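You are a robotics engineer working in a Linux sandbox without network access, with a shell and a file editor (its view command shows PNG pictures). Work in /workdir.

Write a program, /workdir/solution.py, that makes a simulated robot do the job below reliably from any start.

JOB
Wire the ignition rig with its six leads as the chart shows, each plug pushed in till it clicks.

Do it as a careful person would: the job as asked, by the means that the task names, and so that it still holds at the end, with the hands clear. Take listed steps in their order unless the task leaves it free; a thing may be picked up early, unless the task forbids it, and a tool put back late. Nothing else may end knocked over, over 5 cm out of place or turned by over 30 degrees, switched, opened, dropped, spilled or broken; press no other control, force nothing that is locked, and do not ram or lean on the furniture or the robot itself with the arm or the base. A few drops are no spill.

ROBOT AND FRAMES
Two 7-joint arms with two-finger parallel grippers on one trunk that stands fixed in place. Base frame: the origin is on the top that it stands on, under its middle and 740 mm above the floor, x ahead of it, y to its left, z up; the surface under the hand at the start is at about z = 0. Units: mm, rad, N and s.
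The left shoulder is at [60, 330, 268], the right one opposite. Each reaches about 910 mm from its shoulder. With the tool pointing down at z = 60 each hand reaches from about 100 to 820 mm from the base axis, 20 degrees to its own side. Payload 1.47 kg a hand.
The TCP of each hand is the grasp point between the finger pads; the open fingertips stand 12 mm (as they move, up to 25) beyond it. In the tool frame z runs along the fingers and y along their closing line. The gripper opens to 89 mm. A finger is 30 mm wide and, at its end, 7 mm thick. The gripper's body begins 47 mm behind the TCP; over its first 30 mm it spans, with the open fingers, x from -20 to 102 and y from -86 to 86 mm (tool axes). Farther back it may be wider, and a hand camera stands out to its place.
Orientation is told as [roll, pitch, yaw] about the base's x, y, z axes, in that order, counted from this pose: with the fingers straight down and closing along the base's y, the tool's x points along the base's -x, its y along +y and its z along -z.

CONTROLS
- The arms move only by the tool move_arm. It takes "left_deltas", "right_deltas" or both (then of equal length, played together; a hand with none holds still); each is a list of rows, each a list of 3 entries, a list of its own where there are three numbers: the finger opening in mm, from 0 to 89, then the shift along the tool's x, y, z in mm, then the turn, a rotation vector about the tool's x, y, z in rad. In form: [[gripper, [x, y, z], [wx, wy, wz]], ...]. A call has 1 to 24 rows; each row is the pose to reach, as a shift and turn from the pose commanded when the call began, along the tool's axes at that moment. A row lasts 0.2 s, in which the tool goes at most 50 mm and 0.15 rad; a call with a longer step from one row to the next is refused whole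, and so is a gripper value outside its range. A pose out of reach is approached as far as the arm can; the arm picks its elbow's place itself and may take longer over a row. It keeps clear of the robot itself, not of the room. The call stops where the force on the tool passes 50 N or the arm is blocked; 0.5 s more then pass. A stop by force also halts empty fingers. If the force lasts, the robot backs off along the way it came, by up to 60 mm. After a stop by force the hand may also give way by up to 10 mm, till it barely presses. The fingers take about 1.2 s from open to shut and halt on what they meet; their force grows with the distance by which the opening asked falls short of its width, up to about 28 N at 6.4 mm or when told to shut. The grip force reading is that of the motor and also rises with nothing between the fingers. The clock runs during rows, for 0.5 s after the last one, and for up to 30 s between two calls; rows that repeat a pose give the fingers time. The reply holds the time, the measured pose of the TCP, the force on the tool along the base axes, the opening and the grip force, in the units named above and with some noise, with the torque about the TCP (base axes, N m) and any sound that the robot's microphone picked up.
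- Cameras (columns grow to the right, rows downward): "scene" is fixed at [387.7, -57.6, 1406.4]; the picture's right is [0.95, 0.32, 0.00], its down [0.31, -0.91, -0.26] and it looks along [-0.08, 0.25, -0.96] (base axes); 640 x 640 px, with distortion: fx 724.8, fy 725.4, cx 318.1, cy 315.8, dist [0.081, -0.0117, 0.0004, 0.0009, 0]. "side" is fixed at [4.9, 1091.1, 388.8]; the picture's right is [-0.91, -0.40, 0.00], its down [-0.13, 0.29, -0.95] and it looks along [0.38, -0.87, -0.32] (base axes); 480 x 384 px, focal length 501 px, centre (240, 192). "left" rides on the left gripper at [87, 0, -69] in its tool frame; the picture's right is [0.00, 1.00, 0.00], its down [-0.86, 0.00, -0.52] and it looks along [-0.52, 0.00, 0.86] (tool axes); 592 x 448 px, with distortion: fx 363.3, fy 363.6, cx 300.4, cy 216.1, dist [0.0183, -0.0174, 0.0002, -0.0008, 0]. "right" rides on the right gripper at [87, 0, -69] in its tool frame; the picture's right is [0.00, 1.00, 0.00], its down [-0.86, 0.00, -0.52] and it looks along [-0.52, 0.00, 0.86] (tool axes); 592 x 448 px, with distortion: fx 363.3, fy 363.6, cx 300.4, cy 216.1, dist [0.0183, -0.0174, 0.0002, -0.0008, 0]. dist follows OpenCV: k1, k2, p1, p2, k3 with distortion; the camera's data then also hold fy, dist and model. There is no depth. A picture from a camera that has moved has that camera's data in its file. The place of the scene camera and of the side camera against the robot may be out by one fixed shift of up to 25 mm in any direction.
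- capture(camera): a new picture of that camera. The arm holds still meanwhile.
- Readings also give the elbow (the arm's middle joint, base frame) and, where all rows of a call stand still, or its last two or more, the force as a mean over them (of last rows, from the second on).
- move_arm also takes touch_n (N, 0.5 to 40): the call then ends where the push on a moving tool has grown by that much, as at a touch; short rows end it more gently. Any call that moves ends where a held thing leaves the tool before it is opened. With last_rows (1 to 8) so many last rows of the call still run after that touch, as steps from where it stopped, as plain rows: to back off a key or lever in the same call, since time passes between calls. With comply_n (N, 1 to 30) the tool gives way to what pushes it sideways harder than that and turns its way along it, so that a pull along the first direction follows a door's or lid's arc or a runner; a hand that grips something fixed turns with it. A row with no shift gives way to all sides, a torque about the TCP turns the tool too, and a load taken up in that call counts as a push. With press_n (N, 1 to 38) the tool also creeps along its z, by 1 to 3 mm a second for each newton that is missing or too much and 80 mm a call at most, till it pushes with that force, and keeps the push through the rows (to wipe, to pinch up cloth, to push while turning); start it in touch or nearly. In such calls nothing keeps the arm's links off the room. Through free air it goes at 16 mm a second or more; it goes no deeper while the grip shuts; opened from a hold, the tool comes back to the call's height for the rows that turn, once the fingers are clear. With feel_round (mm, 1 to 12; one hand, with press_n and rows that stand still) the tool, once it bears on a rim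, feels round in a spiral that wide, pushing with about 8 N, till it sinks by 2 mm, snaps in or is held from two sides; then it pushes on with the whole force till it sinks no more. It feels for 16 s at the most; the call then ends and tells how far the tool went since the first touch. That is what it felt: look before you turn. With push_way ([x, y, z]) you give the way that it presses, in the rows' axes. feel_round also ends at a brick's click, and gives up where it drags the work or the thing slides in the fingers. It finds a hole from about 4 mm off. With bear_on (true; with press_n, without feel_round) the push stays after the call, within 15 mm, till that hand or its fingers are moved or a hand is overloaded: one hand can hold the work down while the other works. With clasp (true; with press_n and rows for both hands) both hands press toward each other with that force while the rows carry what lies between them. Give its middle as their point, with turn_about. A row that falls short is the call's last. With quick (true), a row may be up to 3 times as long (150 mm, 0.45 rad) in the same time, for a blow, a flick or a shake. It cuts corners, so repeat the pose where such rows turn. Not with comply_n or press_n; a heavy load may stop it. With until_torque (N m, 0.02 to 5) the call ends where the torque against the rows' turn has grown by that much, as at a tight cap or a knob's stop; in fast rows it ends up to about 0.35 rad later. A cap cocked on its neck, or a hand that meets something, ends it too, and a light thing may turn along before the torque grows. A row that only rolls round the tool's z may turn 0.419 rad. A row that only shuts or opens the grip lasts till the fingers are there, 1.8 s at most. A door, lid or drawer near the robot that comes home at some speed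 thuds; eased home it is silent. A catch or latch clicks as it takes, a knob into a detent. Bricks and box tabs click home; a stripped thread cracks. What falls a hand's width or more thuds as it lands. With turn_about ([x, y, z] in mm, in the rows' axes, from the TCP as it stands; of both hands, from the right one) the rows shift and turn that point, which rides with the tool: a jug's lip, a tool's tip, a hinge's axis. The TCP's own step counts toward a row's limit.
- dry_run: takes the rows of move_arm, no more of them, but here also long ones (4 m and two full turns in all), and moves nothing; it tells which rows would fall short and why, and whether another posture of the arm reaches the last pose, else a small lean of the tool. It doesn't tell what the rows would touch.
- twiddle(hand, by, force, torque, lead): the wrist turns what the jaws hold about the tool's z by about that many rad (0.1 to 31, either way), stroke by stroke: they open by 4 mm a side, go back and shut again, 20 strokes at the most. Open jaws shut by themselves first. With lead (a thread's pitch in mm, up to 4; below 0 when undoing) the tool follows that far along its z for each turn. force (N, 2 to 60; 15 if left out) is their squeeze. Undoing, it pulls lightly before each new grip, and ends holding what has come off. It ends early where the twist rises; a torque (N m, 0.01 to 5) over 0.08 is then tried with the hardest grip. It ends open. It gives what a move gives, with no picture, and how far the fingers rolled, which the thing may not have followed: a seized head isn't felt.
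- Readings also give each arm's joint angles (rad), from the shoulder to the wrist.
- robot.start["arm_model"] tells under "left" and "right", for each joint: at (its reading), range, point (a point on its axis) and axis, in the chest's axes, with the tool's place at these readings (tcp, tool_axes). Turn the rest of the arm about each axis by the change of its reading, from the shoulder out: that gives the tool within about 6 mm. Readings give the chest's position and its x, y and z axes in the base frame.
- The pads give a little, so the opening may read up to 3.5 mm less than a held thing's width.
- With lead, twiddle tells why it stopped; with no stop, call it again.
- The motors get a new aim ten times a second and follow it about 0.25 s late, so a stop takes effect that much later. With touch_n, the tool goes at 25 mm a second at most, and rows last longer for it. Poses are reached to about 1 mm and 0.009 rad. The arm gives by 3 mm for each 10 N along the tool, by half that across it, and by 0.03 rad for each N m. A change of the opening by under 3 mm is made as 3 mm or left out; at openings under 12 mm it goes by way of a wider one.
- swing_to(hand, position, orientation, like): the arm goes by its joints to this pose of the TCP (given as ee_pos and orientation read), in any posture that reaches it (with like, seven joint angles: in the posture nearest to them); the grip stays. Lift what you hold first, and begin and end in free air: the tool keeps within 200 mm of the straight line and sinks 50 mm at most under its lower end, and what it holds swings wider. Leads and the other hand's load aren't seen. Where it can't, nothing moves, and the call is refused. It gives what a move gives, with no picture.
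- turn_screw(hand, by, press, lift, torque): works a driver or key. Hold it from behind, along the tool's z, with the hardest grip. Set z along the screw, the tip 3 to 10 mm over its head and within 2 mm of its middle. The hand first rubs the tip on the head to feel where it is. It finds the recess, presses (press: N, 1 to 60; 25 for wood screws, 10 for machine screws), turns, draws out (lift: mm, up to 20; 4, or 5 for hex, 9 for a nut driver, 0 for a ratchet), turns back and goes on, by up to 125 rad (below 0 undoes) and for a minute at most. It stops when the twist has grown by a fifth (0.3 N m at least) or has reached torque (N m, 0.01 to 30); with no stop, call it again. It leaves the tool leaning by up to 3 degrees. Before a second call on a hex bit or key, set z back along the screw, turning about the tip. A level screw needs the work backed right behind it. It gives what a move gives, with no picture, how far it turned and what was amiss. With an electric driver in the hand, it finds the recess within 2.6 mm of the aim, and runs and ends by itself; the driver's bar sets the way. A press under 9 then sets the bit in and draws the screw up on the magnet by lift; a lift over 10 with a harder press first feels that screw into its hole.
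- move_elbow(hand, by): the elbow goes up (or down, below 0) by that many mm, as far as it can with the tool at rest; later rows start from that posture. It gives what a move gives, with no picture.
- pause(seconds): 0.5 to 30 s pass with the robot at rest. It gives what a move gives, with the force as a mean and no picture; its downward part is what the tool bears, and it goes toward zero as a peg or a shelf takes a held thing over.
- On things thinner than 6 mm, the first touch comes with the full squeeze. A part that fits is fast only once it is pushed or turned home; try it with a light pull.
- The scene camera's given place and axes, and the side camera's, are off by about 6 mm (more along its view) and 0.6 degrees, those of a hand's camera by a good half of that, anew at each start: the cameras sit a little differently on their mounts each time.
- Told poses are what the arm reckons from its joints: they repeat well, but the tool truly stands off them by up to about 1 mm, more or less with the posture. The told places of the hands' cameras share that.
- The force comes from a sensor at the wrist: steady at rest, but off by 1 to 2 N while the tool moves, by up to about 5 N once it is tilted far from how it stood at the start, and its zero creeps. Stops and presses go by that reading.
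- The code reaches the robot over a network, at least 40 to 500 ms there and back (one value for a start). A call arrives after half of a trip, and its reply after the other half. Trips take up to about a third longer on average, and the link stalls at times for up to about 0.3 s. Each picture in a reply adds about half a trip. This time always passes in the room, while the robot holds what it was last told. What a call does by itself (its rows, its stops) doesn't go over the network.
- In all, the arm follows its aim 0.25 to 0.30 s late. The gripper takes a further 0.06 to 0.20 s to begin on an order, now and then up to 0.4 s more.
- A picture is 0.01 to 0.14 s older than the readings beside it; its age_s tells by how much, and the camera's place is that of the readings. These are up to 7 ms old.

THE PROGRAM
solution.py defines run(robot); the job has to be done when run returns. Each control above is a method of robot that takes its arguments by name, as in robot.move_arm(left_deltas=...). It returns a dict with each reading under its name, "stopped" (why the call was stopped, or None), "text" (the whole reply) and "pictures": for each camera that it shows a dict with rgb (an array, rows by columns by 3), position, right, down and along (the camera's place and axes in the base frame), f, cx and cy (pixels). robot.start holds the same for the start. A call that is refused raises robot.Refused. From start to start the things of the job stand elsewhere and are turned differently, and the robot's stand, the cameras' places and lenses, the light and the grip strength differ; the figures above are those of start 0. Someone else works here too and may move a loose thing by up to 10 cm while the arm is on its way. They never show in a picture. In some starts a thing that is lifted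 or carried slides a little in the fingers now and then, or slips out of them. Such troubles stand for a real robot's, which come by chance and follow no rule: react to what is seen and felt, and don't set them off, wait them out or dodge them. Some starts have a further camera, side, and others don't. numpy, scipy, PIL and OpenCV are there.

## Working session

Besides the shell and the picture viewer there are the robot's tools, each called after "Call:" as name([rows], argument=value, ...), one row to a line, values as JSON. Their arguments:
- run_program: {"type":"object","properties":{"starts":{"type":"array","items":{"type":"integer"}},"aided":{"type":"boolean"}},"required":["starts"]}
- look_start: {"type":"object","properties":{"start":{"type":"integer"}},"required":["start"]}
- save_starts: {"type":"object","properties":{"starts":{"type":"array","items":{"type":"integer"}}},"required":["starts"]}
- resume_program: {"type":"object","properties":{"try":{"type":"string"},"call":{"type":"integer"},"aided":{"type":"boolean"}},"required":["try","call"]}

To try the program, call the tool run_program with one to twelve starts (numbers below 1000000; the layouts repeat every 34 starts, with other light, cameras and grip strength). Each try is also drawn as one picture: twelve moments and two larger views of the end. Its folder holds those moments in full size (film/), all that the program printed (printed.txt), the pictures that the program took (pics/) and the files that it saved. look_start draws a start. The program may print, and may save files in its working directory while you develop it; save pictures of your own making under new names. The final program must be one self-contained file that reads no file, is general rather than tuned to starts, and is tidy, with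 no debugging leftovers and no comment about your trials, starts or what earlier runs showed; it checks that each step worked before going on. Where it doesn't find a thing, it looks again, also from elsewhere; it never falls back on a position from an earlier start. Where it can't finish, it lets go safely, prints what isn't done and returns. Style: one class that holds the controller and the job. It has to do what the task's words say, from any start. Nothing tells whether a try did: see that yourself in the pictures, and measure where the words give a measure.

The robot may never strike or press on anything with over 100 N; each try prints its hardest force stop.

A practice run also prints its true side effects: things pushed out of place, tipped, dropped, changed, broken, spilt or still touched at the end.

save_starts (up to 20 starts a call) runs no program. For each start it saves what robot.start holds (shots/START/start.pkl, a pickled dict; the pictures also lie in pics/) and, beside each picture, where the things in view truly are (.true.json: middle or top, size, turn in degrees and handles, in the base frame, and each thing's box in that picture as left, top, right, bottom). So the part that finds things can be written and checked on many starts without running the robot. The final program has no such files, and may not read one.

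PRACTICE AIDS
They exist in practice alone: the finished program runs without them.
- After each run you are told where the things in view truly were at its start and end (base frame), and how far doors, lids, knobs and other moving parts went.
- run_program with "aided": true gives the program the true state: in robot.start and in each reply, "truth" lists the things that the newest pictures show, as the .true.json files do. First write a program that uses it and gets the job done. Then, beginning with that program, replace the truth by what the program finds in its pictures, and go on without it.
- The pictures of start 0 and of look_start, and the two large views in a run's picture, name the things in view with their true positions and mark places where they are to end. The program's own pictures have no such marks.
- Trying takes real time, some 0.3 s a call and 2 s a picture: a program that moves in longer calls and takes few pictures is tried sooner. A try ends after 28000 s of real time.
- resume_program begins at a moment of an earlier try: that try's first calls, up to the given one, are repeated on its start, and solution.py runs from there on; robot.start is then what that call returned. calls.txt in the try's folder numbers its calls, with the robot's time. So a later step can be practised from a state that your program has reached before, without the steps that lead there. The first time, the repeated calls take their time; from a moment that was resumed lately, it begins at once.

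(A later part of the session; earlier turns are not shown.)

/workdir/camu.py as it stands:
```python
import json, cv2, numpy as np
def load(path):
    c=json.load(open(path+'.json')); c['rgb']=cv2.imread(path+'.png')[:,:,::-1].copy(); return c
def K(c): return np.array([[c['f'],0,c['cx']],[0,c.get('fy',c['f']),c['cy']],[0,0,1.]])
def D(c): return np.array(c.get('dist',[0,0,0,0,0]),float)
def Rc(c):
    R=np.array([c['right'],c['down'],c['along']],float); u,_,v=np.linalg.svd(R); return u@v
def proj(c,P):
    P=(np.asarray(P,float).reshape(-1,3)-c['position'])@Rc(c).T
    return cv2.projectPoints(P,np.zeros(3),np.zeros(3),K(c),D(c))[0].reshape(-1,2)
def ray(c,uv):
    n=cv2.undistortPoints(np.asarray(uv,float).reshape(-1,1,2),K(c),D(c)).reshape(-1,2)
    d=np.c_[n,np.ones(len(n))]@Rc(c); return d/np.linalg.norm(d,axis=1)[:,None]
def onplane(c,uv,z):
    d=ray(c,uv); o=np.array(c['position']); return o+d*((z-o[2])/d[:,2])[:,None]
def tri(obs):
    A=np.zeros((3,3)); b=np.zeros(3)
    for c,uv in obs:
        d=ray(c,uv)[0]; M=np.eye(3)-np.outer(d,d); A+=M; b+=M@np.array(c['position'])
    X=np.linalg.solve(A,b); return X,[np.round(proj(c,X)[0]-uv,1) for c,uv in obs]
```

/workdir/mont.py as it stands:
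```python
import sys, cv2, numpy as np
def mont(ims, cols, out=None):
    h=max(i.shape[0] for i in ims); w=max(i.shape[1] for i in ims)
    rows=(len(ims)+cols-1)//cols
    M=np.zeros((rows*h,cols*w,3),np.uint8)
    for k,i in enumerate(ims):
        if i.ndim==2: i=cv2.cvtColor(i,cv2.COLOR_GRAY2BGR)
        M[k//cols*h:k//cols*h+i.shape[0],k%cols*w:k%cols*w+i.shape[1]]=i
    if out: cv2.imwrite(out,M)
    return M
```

```bash
cd /workdir; grep "seated \(A\|C\|2\|SW\) " runs/009_start31/printed.txt | cut -c1-120; grep -v "   plug \|   cord \|refined\|   swing\|   seated" runs/009_start31/printed.txt | cut -c1-200 | sed -n 215,420p
```

```text
 232.9    seated A [-0.09 -0.16  3.72] 0.87 3
 293.4    seated A [-0.25 -0.12  3.07] 0.84 3
 293.4    seated 2 [-0.3   0.03  0.2 ] 0.86 3
 360.0    seated 2 [-0.    0.72  1.44] 0.63 3
 540.7    seated 2 [-0.69  0.2   0.89] 0.86 3
 540.7    seated C [-0.65  0.04  0.91] 0.88 3
 628.2    seated C [-0.01  0.39  2.45] 0.84 3
 673.8    seated C [-0.36  0.33  2.38] 0.79 3
 740.8    seated 2 [0.07 0.73 0.42] 0.83 3
 740.8    seated C [0.14 0.36 2.77] 0.86 3
 821.6    seated C [-0.34 -0.18  3.31] 0.89 3
 871.2    seated C [-0.81  0.7   2.93] 0.91 3
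 938.1    seated 2 [-0.21  0.27  1.14] 0.88 3
 938.1    seated C [-0.6   0.62  2.36] 0.88 3
1028.5    seated C [0.16 0.29 3.23] 0.93 3
1302.0    seated C [0.31 0.22 1.81] 0.84 3
1358.7    seated 2 [-0.13 -0.11  0.68] 0.76 3
1358.7    seated SW [-0.09 -0.94  3.1 ] 0.71 3
 740.8 plan right orange [ 230. -234.    7.] to D slant 35 lean 0 twist 50 back 22 height 110 cost 0.7 (hold 0.5)
 757.9    seen 45 [-0.4  -0.   -0.16] [ 0.   -0.05] support 0.90 2 pic 108
 760.2    seen 14 [-0.08 -0.   -0.03] [0.   0.04] support 0.92 3 pic 109
 763.5    at plug [0.35 0.05 0.16] [ 0.1 -0.1  0. ]
 765.4    width 12.9 28.3
 773.4    in hand [-1.08  1.18  0.29] [-0.94 -0.19] support 0.65 12.9 pic 110 ('truth', array([-1.24,  0.9 , -0.6 ]), 0, 0)
 774.9    in hand [-0.63  1.03  0.5 ] [-0.45 -0.14] support 0.63 12.9 pic 111 ('truth', array([-0.06,  0.15, -0.56]), 0, 0)
 777.7    in hand [-0.74  0.45  0.51] [-0.95 -0.21] support 0.53 12.9 pic 112 ('truth', array([-0.05,  0.62,  0.4 ]), 0, 0)
 777.7    socket [0.08 0.09 0.47] 6 marks, off [0.1 0.1 0.2 0.2 0.1 0.2]
 781.8    stop: ['stopped in row 11 (right hand): the force on the tool changed by as much as was asked; the'] [ 0.  -0.7  0.5]
 781.8    probe (0, 0) depth 1.9 [-0.5  -0.77 -0.21]
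 782.8    press 0.9 [-0.3 -1.3  2.5]
 783.7    press 0.8 [-1.5 -2.7  6.8]
 784.7    press 0.8 [-0.6 -2.3  8.1]
 785.6    press 0.7 [-1.3 -3.3 11.9]
 790.3    stop: ['stopped in row 9 (right hand): the force on the tool changed by as much as was asked; the '] [-0.2 -0.4  1.1]
 790.3    probe (2.2, 0) depth 0.9 [-1.2  -0.15  0.17]
 796.5    stop: ['stopped in row 17 (right hand): the force on the tool changed by as much as was asked; the'] [-1.4  1.3  0.8]
 796.5    probe (-2.2, 0) depth 9.0 [-0.8   1.28 -0.9 ]
 797.5    press 4.0 [-1.   2.4  1.2]
 798.5    press 3.9 [-2.8  0.4  6.1]
 799.4    press 3.9 [-2.1  0.7  7.4]
 800.4    press 3.2 [-2.4  0.2 10.4]
 801.3    press 2.7 [-2.5 -0.4 12.5]
 802.3    press 1.8 [-2.8 -1.1 14.5]
 803.2    press 0.2 [-0.5  0.3  9.8]
 804.2    heard snap
 804.2    press -2.0 [-1.9 -1.5 12.2]
 805.1 RESULT D True 12.9
 811.1 look right [ 104. -170.   21.] cost 0.7
 821.6 plan right orange [ 182. -204.    7.] to [ 160. -320.    9.] slant 70 lean 0 twist -35 back 31 height 50 cost 3.9 (hold 0.7)
 840.9    seen 45 [-0.72 -0.   -0.2 ] [ 0.  -0.1] support 0.91 2 pic 117
 843.3    seen 14 [-0.    0.    0.01] [-0.   -0.02] support 0.91 3 pic 118
 846.5    at plug [-0.06 -2.06 -0.41] [-0.2  0.1  0. ]
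 848.0    width 13.1 27.4
 855.7 RESULT None True 13.1
 863.2 look right [  78. -230.   19.] cost 0.3
 871.2 plan right orange [ 160. -321.    7.] to 3 slant 35 lean 0 twist 30 back 22 height 128 cost 2.5 (hold 1.7)
 885.7    seen 45 [0.21 0.   0.06] [-0.    0.07] support 0.92 2 pic 123
 888.1    seen 14 [-0.06  0.    0.11] [-0.   -0.06] support 0.92 3 pic 124
 891.4    at plug [-0.58  0.17 -0.34] [-0.2  0.2  0.2]
 892.9    width 12.9 28.0
 902.0    in hand [ 0.51  0.57 -0.76] [ 1.38 -0.09] support 0.73 12.9 pic 125 ('truth', array([ 1.18, -0.3 ,  0.24]), 1, 0)
 904.3    in hand [-0.25  0.16 -0.44] [ 0.39 -0.19] support 0.70 12.9 pic 126 ('truth', array([ 0.38, -0.2 ,  0.4 ]), 1, 0)
 906.9    in hand [-0.1   0.56 -0.48] [ 1.46 -0.14] support 0.65 12.9 pic 127 ('truth', array([0.63, 0.06, 0.3 ]), 1, 0)
 906.9    socket [-0.49  0.03  0.24] 11 marks, off [0.7 0.4 0.6 0.7 0.5 1.4 0.3 0.1 0.2 0.2 0.2]
 911.7    stop: ['stopped in row 14 (right hand): the force on the tool changed by as much as was asked; the'] [ 0.   1.6 -2.9]
 911.7    probe (0, 0) depth 6.3 [ 3.1   0.79 -1.7 ]
 912.6    press 7.2 [ 0.5  0.1 -0.8]
 913.6    press 6.5 [ 0.  -0.7  2.3]
 914.5    press 5.2 [1.4 0.3 3.3]
 915.5    press 4.8 [ 0.5 -1.3  5. ]
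 916.5    press 4.5 [ 0.6 -0.6  6.7]
 917.5    press 4.1 [ 0.  -0.2  7.6]
 918.4    press 3.9 [ 0.2 -0.9  9.2]
 919.4    press 3.1 [-0.1 -2.2 11.6]
 920.4    press 2.7 [-0.1 -2.5 13.2]
 921.3    heard snap
 921.3    press -1.6 [ 0.  -1.7  9.2]
 922.4 RESULT 3 True 13.1
 928.6 look right [  62. -168.   21.] cost 0.9
 938.1 plan right blue [-133. -261.    7.] to switch slant 35 lean -0 twist -100 back 22 height 110 cost 2.0 (hold 0.5)
 955.4    seen 45 [ 0.33 -0.    0.43] [0.   0.07] support 0.85 2 pic 132
 957.8    seen 14 [0.04 0.   0.01] [0.   0.03] support 0.86 3 pic 133
 961.1    at plug [ 0.7  -0.23 -0.14] [0.2 0.  0.1]
 962.6    width 13.1 27.6
 969.8    in hand [-0.61  0.04 -0.9 ] [-1.68 -0.64] support 0.66 13.1 pic 134 ('truth', array([103.17,  64.49,   1.23]), 0, 23)
 971.4    in hand [-0.56  0.29 -0.74] [-1.64 -0.83] support 0.64 13.1 pic 135 ('truth', array([87.8 , 64.59,  1.4 ]), 0, 23)
 974.0    in hand [-0.82  0.6  -0.75] [-1.61 -0.82] support 0.61 13.1 pic 136 ('truth', array([50.51, 64.53,  1.53]), 0, 23)
 974.0    socket [ 0.   -0.85  0.18] 2 marks, off [0.2 0.5]
 978.5    probe (0, 0) depth 2.8 [-0.8   0.14  0.69]
 979.4    press 4.6 [-0.2 -2.5  1.7]
 980.4    press 2.5 [-0.3 -2.6  1.2]
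 981.3    press 1.3 [-0.7 -2.4  1. ]
 982.3    press -0.2 [-0.8 -2.6  0.8]
 983.2    press 4.4 [-1.7 -2.3  2.9]
 984.2    press 4.3 [-1.8 -2.7  5. ]
 985.3    press 4.0 [-2.3 -3.4  9.2]
 986.4    press 4.0 [-1.2 -2.6 10.6]
 987.3    press 3.8 [-2.7 -3.8 13. ]
 988.2    press 3.9 [-4.1 -3.4 16.8]
 989.2    press 3.8 [-2.5 -3.9 18.7]
 990.2    press 3.4 [-3.  -4.7 22. ]
 996.6    shoulder width 8.1 [0.  0.  0.8]
 999.2    shoulder at 5.8 8.1 [-0.4  0.1  0.3]
1000.2    press 9.5 [0.1 0.3 0.1]
1001.1    press 7.6 [ 0.1 -0.1  0.2]
1002.1    press 6.3 [-0.1  0.   0.6]
1003.0    press 5.0 [-0.2  0.   0.6]
1004.0    press 3.3 [-0.4  0.3  0.4]
1004.9    press 2.5 [-0.7  0.3  0.2]
1005.9    press 1.4 [-0.3 -0.2  0.7]
1006.8    press -1.1 [0.2 0.1 0. ]
1006.8    shoulder end -6.1 8.1 [0.2 0.1 0. ]
1009.1 RESULT switch False 8.1
1014.4 look right [-103. -245.   26.] cost 1.7
1028.5 plan left blue [ -22. -224.    7.] to switch slant 35 lean 0 twist -20 back 22 height 110 cost 1.1 (hold 0.5)
1042.4    seen 45 [-0.37 -0.    0.23] [ 0.   -0.32] support 0.85 2 pic 142
1044.7    seen 14 [-0.02  0.    0.15] [0.   0.23] support 0.87 3 pic 143
1048.0    at plug [0.67 1.   0.36] [0.4 1.  0.5]
1049.3    width 14.0 27.8
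1057.3    in hand [-0.85  5.62  0.53] [11.19  0.15] support 0.69 14.0 pic 144 ('truth', array([72.45, 65.07, 14.08]), 0, 0)
1057.3    SLID
1059.3    in hand [ 0.33  0.63 -0.27] [-0.58 -0.35] support 0.38 14.0 pic 145 ('truth', array([57.51, 65.21, 13.45]), 0, 0)
1061.8    in hand [-0.83  2.85  0.28] [16.17 -0.17] support 0.38 14.0 pic 146 ('truth', array([19.8 , 65.09, 13.83]), 0, 0)
1061.8    socket [0. 0. 0.] 0 marks, off []
1065.8    stop: ['stopped in row 9 (left hand): the force on the tool changed by as much as was asked; the c'] [ 0.6 -1.1  0.3]
1065.8    probe (0, 0) depth 0.9 [-0.4   0.1   0.35]
1070.0    stop: ['stopped in row 8 (left hand): the force on the tool changed by as much as was asked; the c'] [ 0.3 -0.8  0.6]
1070.0    probe (2.2, 0) depth 0.5 [-0.8   0.13  0.25]
1074.3    stop: ['stopped in row 8 (left hand): the force on the tool changed by as much as was asked; the c'] [ 0.3 -0.8  1.1]
1074.3    probe (-2.2, 0) depth 0.9 [-1.6  -0.22  0.04]
1078.8    stop: ['stopped in row 9 (left hand): the force on the tool changed by as much as was asked; the c'] [ 0.7 -0.6  0.3]
1078.8    probe (0, 2) depth 0.9 [-0.6   0.85 -0.05]
1083.2    stop: ['stopped in row 9 (left hand): the force on the tool changed by as much as was asked; the c'] [ 0.7 -0.5  1.2]
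1083.2    probe (0, -2) depth 0.8 [-1.2   0.02 -0.41]
1087.5    stop: ['stopped in row 8 (left hand): the force on the tool changed by as much as was asked; the c'] [-0.1 -0.6  1.4]
1087.5    probe (4.4, 0) depth 1.1 [-1.8  -0.41 -0.02]
1091.8    stop: ['stopped in row 9 (left hand): the force on the tool changed by as much as was asked; the c'] [ 0.3 -0.6  1.5]
1091.8    probe (-4.4, 0) depth 0.5 [-1.9   0.05 -0.51]
1096.0    stop: ['stopped in row 8 (left hand): the force on the tool changed by as much as was asked; the c'] [ 0.6 -1.1  0.6]
1096.0    probe (2.2, 2) depth 1.1 [-0.6   0.01  0.32]
1100.4    stop: ['stopped in row 9 (left hand): the force on the tool changed by as much as was asked; the c'] [ 0.2 -0.5  1.6]
1100.4    probe (-2.2, -2) depth 0.9 [-1.8  -0.24 -0.6 ]
1104.8    stop: ['stopped in row 9 (left hand): the force on the tool changed by as much as was asked; the c'] [ 0.4 -1.   1.3]
1104.8    probe (2.2, -2) depth 1.2 [-1.6   0.13  0.25]
1105.7    press 1.7 [-0.2  0.3  3.5]
1106.7    press 1.5 [-1.2  1.1  9. ]
1107.6    press 1.4 [-0.7  0.  11.1]
1112.4    stop: ['stopped in row 10 (left hand): the force on the tool changed by as much as was asked; the '] [ 0.8 -0.6  0.8]
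1112.4    probe (-2.2, 2) depth 1.0 [-0.9   0.69 -0.21]
1113.3 RESULT switch False 14.0
1125.8    stop: ['stopped in row 8 (left hand): the force on the tool changed by as much as was asked; the c'] [0.6 1.3 0.3]
1133.9 look left [-113. -252.   10.] cost 1.2
1141.5 plan left blue [ -27. -226.    7.] to switch slant 35 lean -0 twist -40 back 22 height 110 cost 0.7 (hold 0.5)
1152.8    seen 45 [ 0.65 -0.   -0.45] [ 0.   -0.03] support 0.85 2 pic 151
1155.2    seen 14 [-0.22  0.    0.  ] [-0.   -0.05] support 0.85 3 pic 152
1158.5    at plug [ 0.03 -0.31  0.26] [0.7 1.  0.3]
1160.0    width 14.0 28.3
1167.9    in hand [-0.97  5.04 -0.03] [10.61 -0.48] support 0.64 14.0 pic 153 ('truth', array([ 71.55,  66.23, -12.  ]), 0, 0)
1167.9    SLID
1169.9    in hand [0.37 3.01 0.99] [5.24 0.26] support 0.53 14.0 pic 154 ('truth', array([ 56.55,  66.21, -11.32]), 0, 0)
1172.5    in hand [1.29 4.17 0.27] [3.43 0.16] support 0.43 14.0 pic 155 ('truth', array([ 19.55,  65.7 , -11.38]), 0, 0)
1172.5    socket [ 0.18 -1.32  0.06] 4 marks, off [0.5 0.5 0.4 1.2]
1176.2    stop: ['stopped in row 8 (left hand): the force on the tool changed by as much as was asked; the c'] [ 0.2 -0.6  0.7]
1176.2    probe (0, 0) depth 0.3 [-1.   -0.1   0.01]
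1180.4    stop: ['stopped in row 8 (left hand): the force on the tool changed by as much as was asked; the c'] [ 0.8 -1.1  0.5]
1180.4    probe (2.2, 0) depth 0.2 [-0.8   0.51  0.06]
1184.8    stop: ['stopped in row 9 (left hand): the force on the tool changed by as much as was asked; the c'] [ 0.6 -0.9  0.6]
1184.8    probe (-2.2, 0) depth 0.5 [-0.8   0.01  0.1 ]
1189.4    stop: ['stopped in row 8 (left hand): the force on the tool changed by as much as was asked; the c'] [ 0.6 -0.7  0.5]
1189.4    probe (0, 2) depth 0.6 [-1.    0.21  0.09]
1193.6    stop: ['stopped in row 8 (left hand): the force on the tool changed by as much as was asked; the c'] [ 0.2 -0.9  1.5]
1193.6    probe (0, -2) depth 0.5 [-1.8  -0.31 -0.08]
1198.3    stop: ['stopped in row 10 (left hand): the force on the tool changed by as much as was asked; the '] [-0.1 -0.7  3. ]
1198.3    probe (4.4, 0) depth 2.2 [-3.3  -0.41 -0.17]
1199.3    press 0.7 [ 0.2 -0.6  3.7]
1200.2    press -0.2 [0.  0.2 7.1]
1201.2    press 4.6 [ 0.5  1.8 12.1]
1202.1    press 4.4 [-0.7  1.  14.2]
1203.1    press 4.0 [-0.3  1.6 16.7]
1204.0    press 3.0 [ 0.9  1.8 18.2]
1205.0    press 2.8 [ 0.7  2.7 21.9]
1211.2    shoulder width 14.0 [ 0.3 -0.3  0.2]
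1213.7    shoulder at -0.3 14.0 [0.1 0.  0. ]
1214.7    press 3.7 [-0.3  0.  -0.3]
1215.6    press 2.4 [0.1 0.2 0.2]
1216.7    press 0.5 [0.3 0.1 0.1]
1217.6    press -0.8 [-0.1 -0.1  0.4]
1217.6    shoulder end -5.8 14.0 [-0.1 -0.1  0.4]
1218.9 RESULT switch False 14.0
1238.7 look left [-106. -252.   10.] cost 1.2
1246.3 plan left blue [ -23. -223.    7.] to switch slant 45 lean 0 twist -90 back 24 height 110 cost 1.4 (hold 1.0)
1256.5    seen 45 [ 0.12  0.   -0.45] [ 0.   -0.39] support 0.88 2 pic 161
1258.9    seen 14 [0.04 0.   0.15] [-0.    0.01] support 0.89 3 pic 162
1262.2    at plug [-0.07  0.17 -0.03] [0.7 1.1 0.2]
1263.7    width 12.9 27.8
1271.6    in hand [-0.48  2.11 -0.25] [-0.11 -1.28] support 0.42 12.9 pic 163 ('truth', array([ 72.05,  26.89, -63.05]), 1, 0)
1273.3    in hand [-0.43  0.63  0.09] [-0.62  0.24] support 0.45 12.9 pic 164 ('truth', array([ 56.08,  26.67, -62.43]), 1, 0)
1275.9    in hand [-2.2  -3.8   0.16] [-43.49   0.26] support 0.51 12.9 pic 165 ('truth', array([ 19.38,  26.94, -62.32]), 1, 0)
1275.9    socket [-0.77 -0.59 -0.59] 4 marks, off [0.6 0.8 0.7 0.8]
1279.9    stop: ['stopped in row 10 (left hand): the force on the tool changed by as much as was asked; the '] [ 0.   0.1 -0.6]
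1279.9    probe (0, 0) depth 2.7 [ 0.6  -0.49  0.07]
1280.9    press 0.1 [-0.9  0.3  3.1]
1281.8    press 0.0 [-1.2  0.7  5.9]
1282.8    press -0.9 [-1.7  1.1  9.6]
1283.7    press 3.9 [-1.   0.6 10.7]
1284.7    press 3.2 [-1.4  1.  13.7]
1285.6    heard snap
1285.6    press 0.0 [0.6 1.6 8. ]
1286.6 RESULT switch True 12.9
1293.2 look left [-101. -222.   20.] cost 0.7
1302.0 plan left blue [-176. -274.    7.] to SW slant 55 lean 0 twist 10 back 28 height 127 cost 1.6 (hold 1.3)
1311.1    seen 45 [-0.46  0.    0.35] [0.   0.16] support 0.88 2 pic 170
1313.4    seen 14 [0.01 0.   0.04] [-0.    0.03] support 0.90 3 pic 171
1316.8    at plug [-0.17 -0.27 -0.05] [ 0.8 -0.5 -0.4]
1318.4    width 12.9 28.1
1326.5    in hand [-0.31 -0.07  0.39] [-1.22  0.59] support 0.56 12.9 pic 172 ('truth', array([ 88.81, -14.94,  22.25]), 1, 0)
1328.8    in hand [-0.07 -0.28  0.37] [-1.97  0.34] support 0.53 12.9 pic 173 ('truth', array([ 56.96, -15.73,  22.34]), 1, 0)
1331.5    in hand [ 0.05 -0.63  0.85] [-0.89  0.08] support 0.40 12.9 pic 174 ('truth', array([ 19.71, -15.43,  22.74]), 1, 0)
1331.5    socket [-0.41  0.18  0.01] 5 marks, off [0.3 0.2 0.1 0.5 0.4]
1335.6    stop: ['stopped in row 10 (left hand): the force on the tool changed by as much as was asked; the '] [ 0.6  0.6 -0.9]
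1335.6    probe (0, 0) depth 3.3 [ 1.3   0.29 -0.41]
1336.5    press 4.7 [-0.1  0.6  3.6]
1337.5    press 4.6 [ 0.1 -0.3  5.7]
1338.5    press 3.4 [0.7 0.2 7.9]
```

```bash
cd /workdir; ls runs/009_start31 | head -50; ls runs/009_start31/film; tail -5 runs/009_start31/calls.txt
```

```text
calls.txt
film
film.png
hand_013.pkl
hand_014.pkl
hand_015.pkl
hand_022.pkl
hand_023.pkl
hand_024.pkl
hand_031.pkl
hand_032.pkl
hand_033.pkl
hand_041.pkl
hand_042.pkl
hand_043.pkl
hand_050.pkl
hand_051.pkl
hand_052.pkl
hand_065.pkl
hand_066.pkl
hand_067.pkl
hand_077.pkl
hand_078.pkl
hand_079.pkl
hand_101.pkl
hand_102.pkl
hand_103.pkl
hand_110.pkl
hand_111.pkl
hand_112.pkl
hand_125.pkl
hand_126.pkl
hand_127.pkl
hand_134.pkl
hand_135.pkl
hand_136.pkl
hand_144.pkl
hand_145.pkl
hand_146.pkl
hand_153.pkl
hand_154.pkl
hand_155.pkl
hand_163.pkl
hand_164.pkl
hand_165.pkl
hand_172.pkl
hand_173.pkl
hand_174.pkl
pics
printed.txt
00_0s.png
01_43s.png
02_103s.png
03_152s.png
04_215s.png
05_336s.png
06_464s.png
07_717s.png
08_841s.png
09_982s.png
10_1211s.png
11_1380s.png
819 1374.8 s move_arm
820 1375.0 s capture
821 1376.7 s move_arm
822 1376.9 s capture
823 1379.6 s swing_to
```

```bash
cd /workdir; ls runs/009_start31/pics | sed -n '1,6p;270,300p'; cat dev.py
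```

```text
000_left.json
000_left.png
000_right.json
000_right.png
000_scene.json
000_scene.png
603_right.png
605_right.json
605_right.png
607_right.json
607_right.png
613_right.json
613_right.png
615_right.json
615_right.png
617_right.json
617_right.png
646_right.json
646_right.png
654_right.json
654_right.png
656_right.json
656_right.png
658_right.json
658_right.png
663_left.json
663_left.png
665_left.json
665_left.png
667_left.json
667_left.png
673_left.json
673_left.png
675_left.json
675_left.png
677_left.json
677_left.png
import glob,pickle,json,time,sys,re,numpy as np,cv2
from camu import load
from mont import mont
def source(): return ''.join(open(f).read() for f in sorted(glob.glob('/workdir/src/p*.py')))
exec(compile(source(),'src_all','exec'))
class Fake:
    class Refused(Exception): pass
    def __init__(s,n): s.start=pickle.load(open(f'/workdir/shots/{n}/start.pkl','rb'))
def offline(n): return Wiring(Fake(n))
def pics(w,run,cam='*'):
    out={}
    for f in sorted(glob.glob(f'/workdir/runs/{run}/pics/*_{cam}.png')):
        k=f.split('/')[-1][:-4]; out[k]=w.make_view(k.split('_')[1],load(f[:-4]))
    return out
np.set_printoptions(precision=2,suppress=True,linewidth=200)
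def restore(run,n,k):
    w=offline(n); d=pickle.load(open(f'/workdir/runs/{run}_start{n}/stock_{k:03d}.pkl','rb'))
    w.rig,w.mount,w.chart,w.loose,w.seated,w.cords,J=d[:7]
    w.parked={h:w.parking(h) for h in HANDS}
    w.state=dict(w.state)
    for h in HANDS: w.state[h+'_joint angles']=J[h]
    w.active=max(HANDS,key=lambda h:abs(J[h]-w.parked[h])[:6].max())
    return w
def desc(w,p): return '%s %s az %.0f pitch %.0f'%(p.colour,w.to_rig(p.front).round(),(np.degrees(np.arctan2(p.axis[1],p.axis[0])-w.rig[3])+180)%360-180,np.degrees(np.arcsin(-p.axis[2])))
_restore=restore
def restore(run,n,k):
    w=_restore(run,n,k); d=pickle.load(open(f'/workdir/runs/{run}_start{n}/stock_{k:03d}.pkl','rb'))
    w.circuit={a:b for p in (('B','1'),('A','2'),('D','3'),('C','4'),('battery','3V'),('switch','SW')) for a,b in (p,p[::-1])}
    if len(d)>7: w.failures=d[8]
    for p in w.loose:
        if not hasattr(p,'tail'):
            p.tail=p.front-(BOOT_END+6*np.arange(24))[:,None]*p.axis
            for c in w.cords:
                if w.holds(c.ends,p): p.tail=(c.points if c.ends[0] is p else c.points[::-1])[:24]
    return w
def pdesc(w,x): return '%s %s slant %.0f lean %.0f back %.0f twist %.0f to %s cost %.1f'%(x.hand,w.to_rig(x.plug.front).round(),np.degrees(x.hold.slant),np.degrees(np.arcsin(x.hold.frame[2,2])),x.hold.back,np.degrees(x.twist),x.goal.socket or desc(w,Item(colour='',front=x.goal.front,axis=x.goal.axis)),x.cost)
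```

```bash
cd /workdir; cat mont.py; cat > shot.py <<'EOF'
import sys,glob,cv2,numpy as np
run=sys.argv[1]
fs=sorted(f for f in glob.glob(f'/workdir/runs/{run}/pics/*.png') if not f.split('/')[-1].startswith('000'))
ims=[]
for k in sys.argv[2:]:
    im=cv2.imread(fs[int(k)-1]); cv2.putText(im,k+' '+fs[int(k)-1].split('/')[-1],(5,20),0,0.6,(0,255,255),2); ims.append(im)
while len(ims)%3: ims.append(ims[0]*0)
cv2.imwrite('/workdir/v/shot.png',np.vstack([np.hstack(ims[i:i+3]) for i in range(0,len(ims),3)]))
EOF
python shot.py 009_start31 134 136 137 143 144 146
```

```text
import sys, cv2, numpy as np
def mont(ims, cols, out=None):
    h=max(i.shape[0] for i in ims); w=max(i.shape[1] for i in ims)
    rows=(len(ims)+cols-1)//cols
    M=np.zeros((rows*h,cols*w,3),np.uint8)
    for k,i in enumerate(ims):
        if i.ndim==2: i=cv2.cvtColor(i,cv2.COLOR_GRAY2BGR)
        M[k//cols*h:k//cols*h+i.shape[0],k%cols*w:k%cols*w+i.shape[1]]=i
    if out: cv2.imwrite(out,M)
    return M
```

View /workdir/v/shot.png

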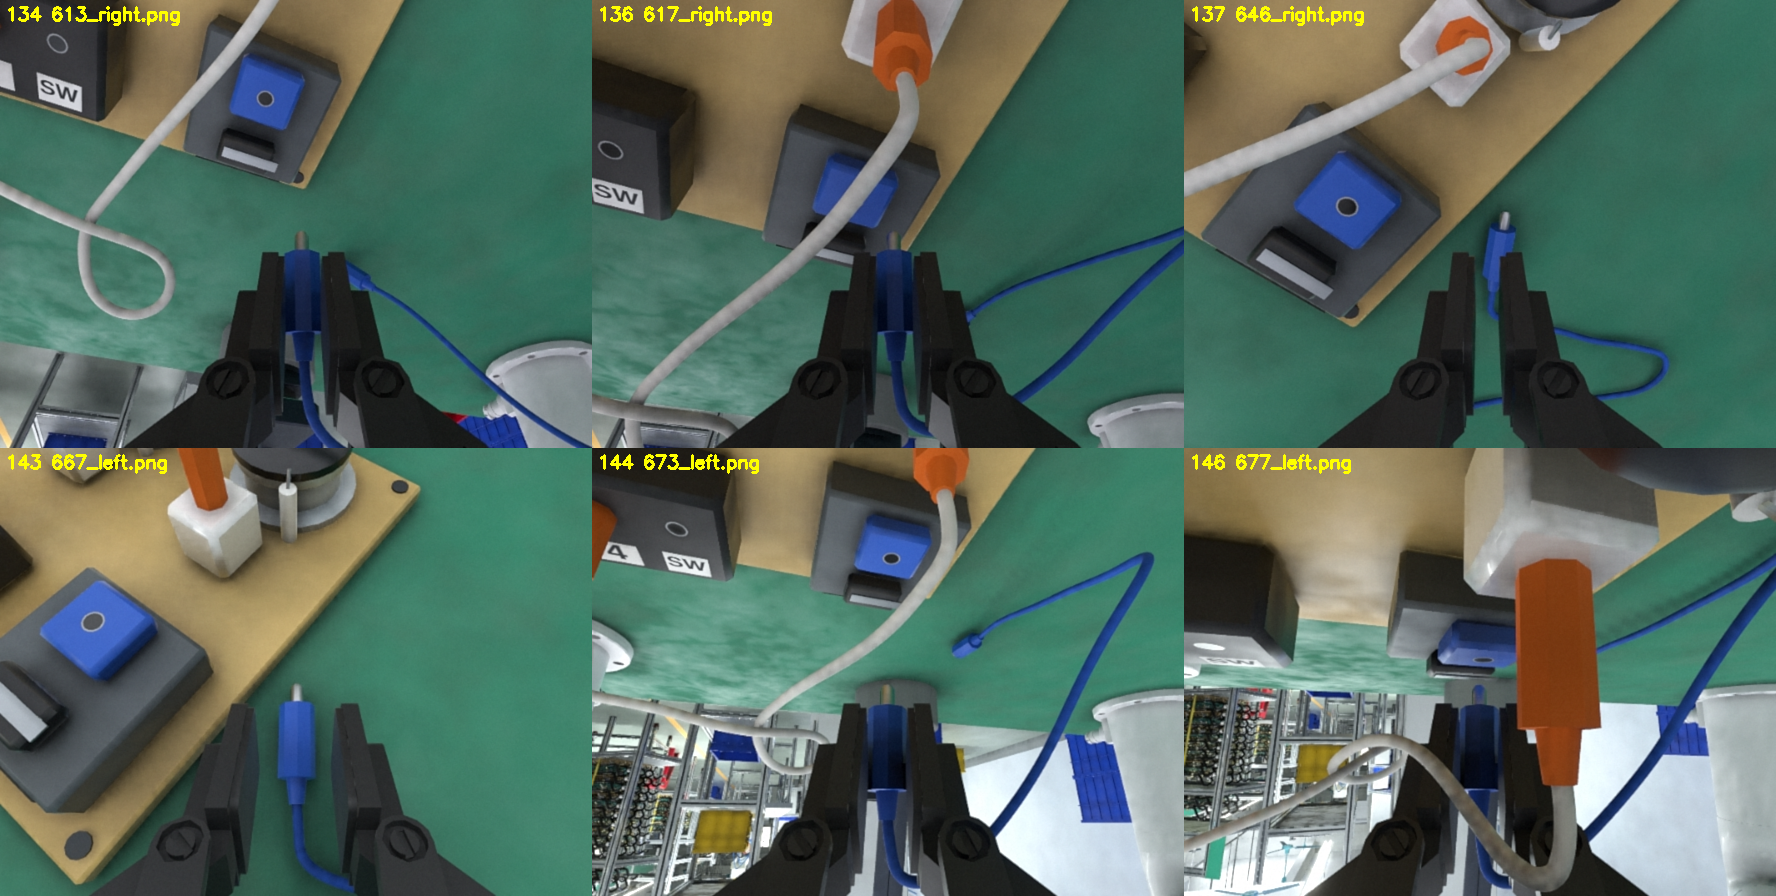

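```bash
cd /workdir; cat src/p3_plugs.py
```

```text
    # ----------------------------------------------------------- the plugs

    def colour_maps(self, view, colour):
        """Where the picture has this colour, how strongly, and where nothing can be told."""
        if colour in view.maps:
            return view.maps[colour]
        r, g, b = np.moveaxis(cv2.GaussianBlur(view.rgb, (0, 0), 0.7), -1, 0)
        hue = (g - b) / np.maximum(r - b, 1)
        if colour == "blue":
            mask = (b - r > 0.42 * b + 6) & (b - g > 0.22 * b + 4)
            strength = view.rgb[..., 2] - 0.5 * view.rgb[..., 0] - 0.5 * view.rgb[..., 1]
        else:
            mask = (r - g > 0.3 * r + 4) & ((hue > 0.18) & (hue < 0.56) if colour == "orange" else abs(hue) < 0.18)
            strength = view.rgb[..., 0] - view.rgb[..., 1]
        known = np.ones(mask.shape, np.uint8)
        if view.name in HANDS:
            known[self.finger_zone(view) & (np.maximum(g, b) < 95) & (abs(r - g) < 14) & (abs(b - g) < 14)] = 0
        if colour != "orange":
            x, y = SOCKETS["battery" if colour == "red" else "switch"]
            corners = list(itertools.product((x - 14.5, x + 14.5), (y - 14.5, y + 14.5), (26, MOUTH_Z + 0.5)))
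            cv2.fillConvexPoly(known, cv2.convexHull(np.int32(self.project(view, self.from_rig(corners)).round())), 0)
        solid = cv2.morphologyEx(np.uint8(mask), cv2.MORPH_CLOSE, np.ones((3, 3), np.uint8))
        view.maps[colour] = Item(mask=np.float32(mask), strength=strength, known=np.float32(known),
                                 depth=cv2.distanceTransform(solid, cv2.DIST_L2, 5))
        return view.maps[colour]

    @staticmethod
    def finger_zone(view):
        zone = np.zeros(view.rgb.shape[:2], bool)
        zone[int(view.centre[1] + 0.11 * view.focal[1]):] = True
        return zone

    def across(self, axis):
        """Two unit vectors square to an axis; the first is level."""
        side = np.cross(UP, axis)
        side = self.unit(side if np.linalg.norm(side) > 0.02 else np.cross([1, 0, 0], axis))
        return side, np.cross(axis, side)

    @staticmethod
    def plug_parts(faceted):
        """The corners of a plug's body and of its boot, as (along, side, up)."""
        def ring(along, radius, count):
            angle = (np.arange(count) + 0.5) * 2 * np.pi / count
            return np.c_[np.full(count, along), radius * np.cos(angle), radius * np.sin(angle)]

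        radius, count = (PLUG_RADIUS / np.cos(np.pi / 8), 8) if faceted else (6.9, 16)
        return (np.r_[ring(0, radius, count), ring(-BODY_LENGTH, radius, count)],
                np.r_[ring(-BODY_LENGTH, 4.0, 16), ring(-BOOT_END, 2.75, 16)])

    def outline_edges(self, view, colour, front, frame, faceted, reach):
        """Pairs points of a plug's outline with the colour edges near them in the picture.

        Returns the points in the plug's frame, their normals, the edges' pixels and the
        number of points that were looked for."""
        maps = self.colour_maps(view, colour)
        points, normals, hulls = [], [], []
        for corners in self.plug_parts(faceted):
            pixels = self.project(view, front + corners @ frame)
            order = cv2.convexHull(np.float32(pixels), returnPoints=False).ravel()
            for i, j in zip(order, np.roll(order, -1)):
                step = pixels[j] - pixels[i]
                normal = self.unit([step[1], -step[0]])
                normal *= np.sign(normal @ (pixels[i] - pixels.mean(0)))
                count = int(round(np.linalg.norm(step) / 2))
                for t in (np.arange(count) + 0.5) / max(count, 1):
                    point = corners[i] + t * (corners[j] - corners[i])
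                    if not hulls or cv2.pointPolygonTest(hulls[0], tuple(pixels[i] + t * step), True) < -2:
                        points.append(point)
                        normals.append(normal)
            hulls.append(np.float32(pixels[order]))
        if not points:
            return np.zeros((0, 3)), np.zeros((0, 2)), np.zeros((0, 2)), 0
        points, normals = np.array(points), np.array(normals)
        pixels = self.project(view, front + points @ frame)
        offsets = np.arange(-reach - 2, reach + 2.01, 0.5)
        lines = pixels[:, None] + offsets[:, None] * normals[:, None]
        strength, mask = self.sample(maps.strength, lines), self.sample(maps.mask, lines)
        drop = (strength[:, 2:-6] - strength[:, 6:-2]) * (mask[:, :-8] > 0.5) * (mask[:, 8:] < 0.5)
        best = np.argmax(drop, axis=1)
        window = np.take_along_axis(strength, best[:, None] + np.arange(9), axis=1)
        slope = np.maximum(-np.diff(window, axis=1), 0) ** 2
        offset = offsets[best] + (slope @ (np.arange(8) + 0.5)) * 0.5 / np.maximum(slope.sum(1), 1e-6)
        visible = self.sample(maps.known, pixels - 1.5 * normals) > 0.5
        good = (drop.max(1) > 10) & visible
        return points[good], normals[good], (pixels + offset[:, None] * normals)[good], int(visible.sum())

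    def fit_plug(self, views, colour, front, axis, side=None, trust=(8.0, 0.5), bounds=None):
        """Fits a plug's outline to the pictures, from a guess that is good to about trust (mm, rad).

        With side (the normal of a flat that is known) the eight flats are modelled, else a cylinder.
        bounds(front, axis) gives further misses to keep small."""
        first = self.across(axis)[0] if side is None else self.unit(side - (side @ axis) * axis)
        guess = np.array([axis, first, np.cross(axis, first)])
        middle = front - axis * BODY_LENGTH / 2
        weights = np.r_[np.full(3, 1 / trust[0]), np.full(2, 1 / trust[1]), 3.0]

        def pose(x):
            frame = guess @ self.turn(x[3:5] @ guess[1:]).T
            return middle + x[:3] + frame[0] * BODY_LENGTH / 2, frame

        def misses(x):
            place, frame = pose(x)
            errors = [((self.project(view, place + points @ frame) - pixels) * normals).sum(1) + x[5]
                      for view, (points, normals, pixels, _) in zip(views, edges)]
            return np.concatenate(errors + [x * weights, bounds(place, frame[0]) if bounds else []])

        x = np.zeros(6)
        for reach in (5, 3, 1.5):
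            edges = [self.outline_edges(view, colour, *pose(x), side is not None, reach) for view in views]
            counts = np.cumsum([len(edge[0]) for edge in edges])
            for _ in range(4):
                errors = misses(x)
                slopes = np.stack([(misses(x + step) - errors) / 1e-3 for step in np.eye(6) * 1e-3], 1)
                weight = np.where(np.arange(len(errors)) < counts[-1], 1 / (1 + (errors / (0.35 * reach)) ** 2), 1)
                x = x - np.linalg.solve(slopes.T @ (slopes * weight[:, None]), slopes.T @ (errors * weight))
        hits = [part.sum() for part in np.split(abs(misses(x)) < 1.0, counts)]
        shares = sorted((hit / edge[3] for hit, edge in zip(hits, edges) if edge[3] >= 15), reverse=True)
        place, frame = pose(x)
        return Item(colour=colour, front=place, axis=frame[0], views=len(shares),
                    support=float(np.mean(shares[:max(2, len(shares) - 1)])) if shares else 0.0)

    def settled(self, views, plug):
        """The plug fitted again as lying on the table, if it is about that low."""
        def lowest(front, axis):
            return min(front[2] - BODY_LENGTH * max(axis[2], 0) - PLUG_RADIUS * np.hypot(*axis[:2]),
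                       front[2] + PIN_LENGTH[plug.colour] * axis[2] - 1.3)

        if lowest(plug.front, plug.axis) > 4:
            return plug
        flat = abs(plug.axis[2]) < 0.09
        return self.fit_plug(views, plug.colour, plug.front, plug.axis, self.across(plug.axis)[0] if flat else None,
                             bounds=lambda front, axis: [30 * lowest(front, axis), 1000 * flat * axis[2]])

    def plug_guesses(self, views, colour, seed):
        """The likeliest (front, axis) of a plug that has this point inside its body."""
        axes = np.array([np.cos(pitch) * self.heading(angle) - np.sin(pitch) * UP
                         for pitch in np.radians([-50, -25, 0, 20, 40, 60, 75, 88])
                         for angle in np.linspace(0, 2 * np.pi, max(1, int(26 * np.cos(pitch))), endpoint=False)])
        shifts = np.arange(5.0, 24, 3)
        fronts = (seed + shifts[:, None, None] * axes).reshape(-1, 3)
        axes = np.tile(axes, (len(shifts), 1))
        along, radius = np.array([-2.5, -7, -14, -21, -26, -33]), np.array([2.5, 5.5, 5.5, 5.5, 3.5, 2.7])
        score = np.zeros(len(axes))
        for view in views:
            maps, sight = self.colour_maps(view, colour), seed - self.placed(view)[0]
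            scale = view.focal[0] / np.linalg.norm(sight)
            pixels = self.project(view, fronts[:, None] + along[:, None] * axes[:, None])
            inside = np.minimum(self.sample(maps.depth, pixels) / (radius * scale), 1).mean(1)
            side = self.unit(np.cross(axes, sight))
            ahead = np.cross(self.unit(sight), side)
            bulge = 7 * abs(axes @ self.unit(sight))[:, None]
            rim = [fronts + s * axes + sign * 9.5 * side for s in (-4, -14, -24) for sign in (-1, 1)]
            rim += [fronts + (bulge + 3) * ahead + sign * 3 * side for sign in (-1, 0, 1)]
            rim += [fronts - BODY_LENGTH * axes - (bulge + 4) * ahead + sign * 6 * side for sign in (-1, 1)]
            outside = self.sample(maps.mask * maps.known, self.project(view, np.stack(rim, 1))).mean(1)
            score += inside - outside
        lowest = np.minimum(fronts[:, 2], fronts[:, 2] - BODY_LENGTH * axes[:, 2])
        score -= 0.1 * np.maximum(4 - lowest, 0)
        guesses = []
        for i in np.argsort(-score)[:200]:
            if len(guesses) < 3 and score[i] > score.max() - 0.5 and all(axes[i] @ axis < 0.8 for _, axis in guesses):
                guesses.append((fronts[i], axes[i]))
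        return guesses

    def plug_seeds(self, views, colour):
        """Points that lie well inside this colour in two pictures or more, the best first."""
        heights = np.r_[6.5:170:3.0]
        points = []
        for view in views:
            maps, eye = self.colour_maps(view, colour), self.placed(view)[0]
            depth = maps.depth * maps.known
            ridge = (depth >= cv2.dilate(depth, np.ones((3, 3))) - 0.5) & (depth > 2.8 * view.focal[0] / eye[2])
            pixels = np.argwhere(ridge)[:, ::-1]
            if len(pixels):
                pixels = pixels[np.unique(pixels // 4, axis=0, return_index=True)[1]]
                rays = self.rays(view, pixels)
                rays = rays[rays[:, 2] < -0.3]
                points.append((eye + rays[:, None] * ((heights - eye[2]) / rays[:, 2:])[..., None]).reshape(-1, 3))
        if not points:
            return np.zeros((0, 3))
        points = np.concatenate(points)
        points = points[(abs(self.to_rig(points)[:, :2]) < (560, 640)).all(1)]
        votes, score = np.zeros(len(points)), -points[:, 2] / 600
        for view in views:
            maps, pixels = self.colour_maps(view, colour), self.project(view, points)
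            size = self.sample(maps.depth, pixels) * np.linalg.norm(points - self.placed(view)[0], axis=1) / view.focal[0]
            known = self.sample(maps.known, pixels) > 0.5
            votes += known & (size > 3)
            score += np.where(known, np.minimum(size / 6.5, 1) - 0.4, 0)
        keep = (votes >= 2) & (score > 0.25)
        return points[keep][np.argsort(-score[keep])]

    def find_plugs(self, views, colour):
        """The loose plugs of this colour that two or more of the pictures show."""
        seeds, fits = self.plug_seeds(views, colour), []
        seated, plugs = [plug for plug in self.seated.values() if plug.colour == colour], []
        for plug in seated:
            seeds = seeds[sum(self.covers(view, plug, seeds).astype(int) for view in views) < 2]
        for _ in range(16):
            if not len(seeds):
                break
            tries = [self.fit_plug(views, colour, *guess) for guess in self.plug_guesses(views, colour, seeds[0])]
            tries = [fit for fit in tries if fit.views >= 2 and fit.support > 0.5 and self.has_room(fit)]
            spent = np.linalg.norm(seeds - seeds[0], axis=1) < 8
            if tries:
                fits.append(max(tries, key=lambda fit: fit.support))
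                if fits[-1].support > 0.75:
                    spent |= sum(self.covers(view, fits[-1], seeds).astype(int) for view in views) >= 2
            seeds = seeds[~spent]
        for fit in sorted(fits, key=lambda fit: -fit.support):
            body = fit.front - np.linspace(4, 24, 6)[:, None] * fit.axis
            own = 0
            for view in views:
                shown = self.sample(self.colour_maps(view, colour).mask, self.project(view, body)) > 0.5
                for plug in seated + plugs:
                    shown &= ~self.covers(view, plug, body)
                own += shown.mean() > 0.6
            if own >= 2:
                plugs.append(fit)
        plugs = [self.settled(views, plug) for plug in plugs]
        return [plug for plug in plugs if plug.support > 0.5][:PLUG_COUNT[colour] - len(seated)]

    def has_room(self, plug):
        """Whether a plug could be there: not in the table, in a coloured socket or in a seated plug."""
        body = plug.front - np.array([3, 14, 25])[:, None] * plug.axis
        gaps = [self.rod_gap(body, other.front, other.front + BOOT_END * UP, 10) for other in self.seated.values()]
        gaps += [self.box_gap(self.to_rig(body) - [*SOCKETS[socket], 0], np.array([-14, -14, 0]), [14, 14, MOUTH_Z]) - 2
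                 for socket in ("battery", "switch")]
        return min(np.min(gaps), body[1, 2] - 2) > 0

    def covers(self, view, plug, points):
        """Which of the points lie on the plug as this view sees them."""
        ends = self.project(view, [plug.front, plug.front - plug.axis * BOOT_END])
        span, offset = ends[1] - ends[0], self.project(view, points) - ends[0]
        miss = offset - np.clip(offset @ span / max(span @ span, 1e-6), 0, 1)[:, None] * span
        return np.linalg.norm(miss, axis=1) < 7 * view.focal[0] / np.linalg.norm(plug.front - self.placed(view)[0])

    @staticmethod
    def middle(plug):
        return plug.front - plug.axis * BODY_LENGTH / 2
```

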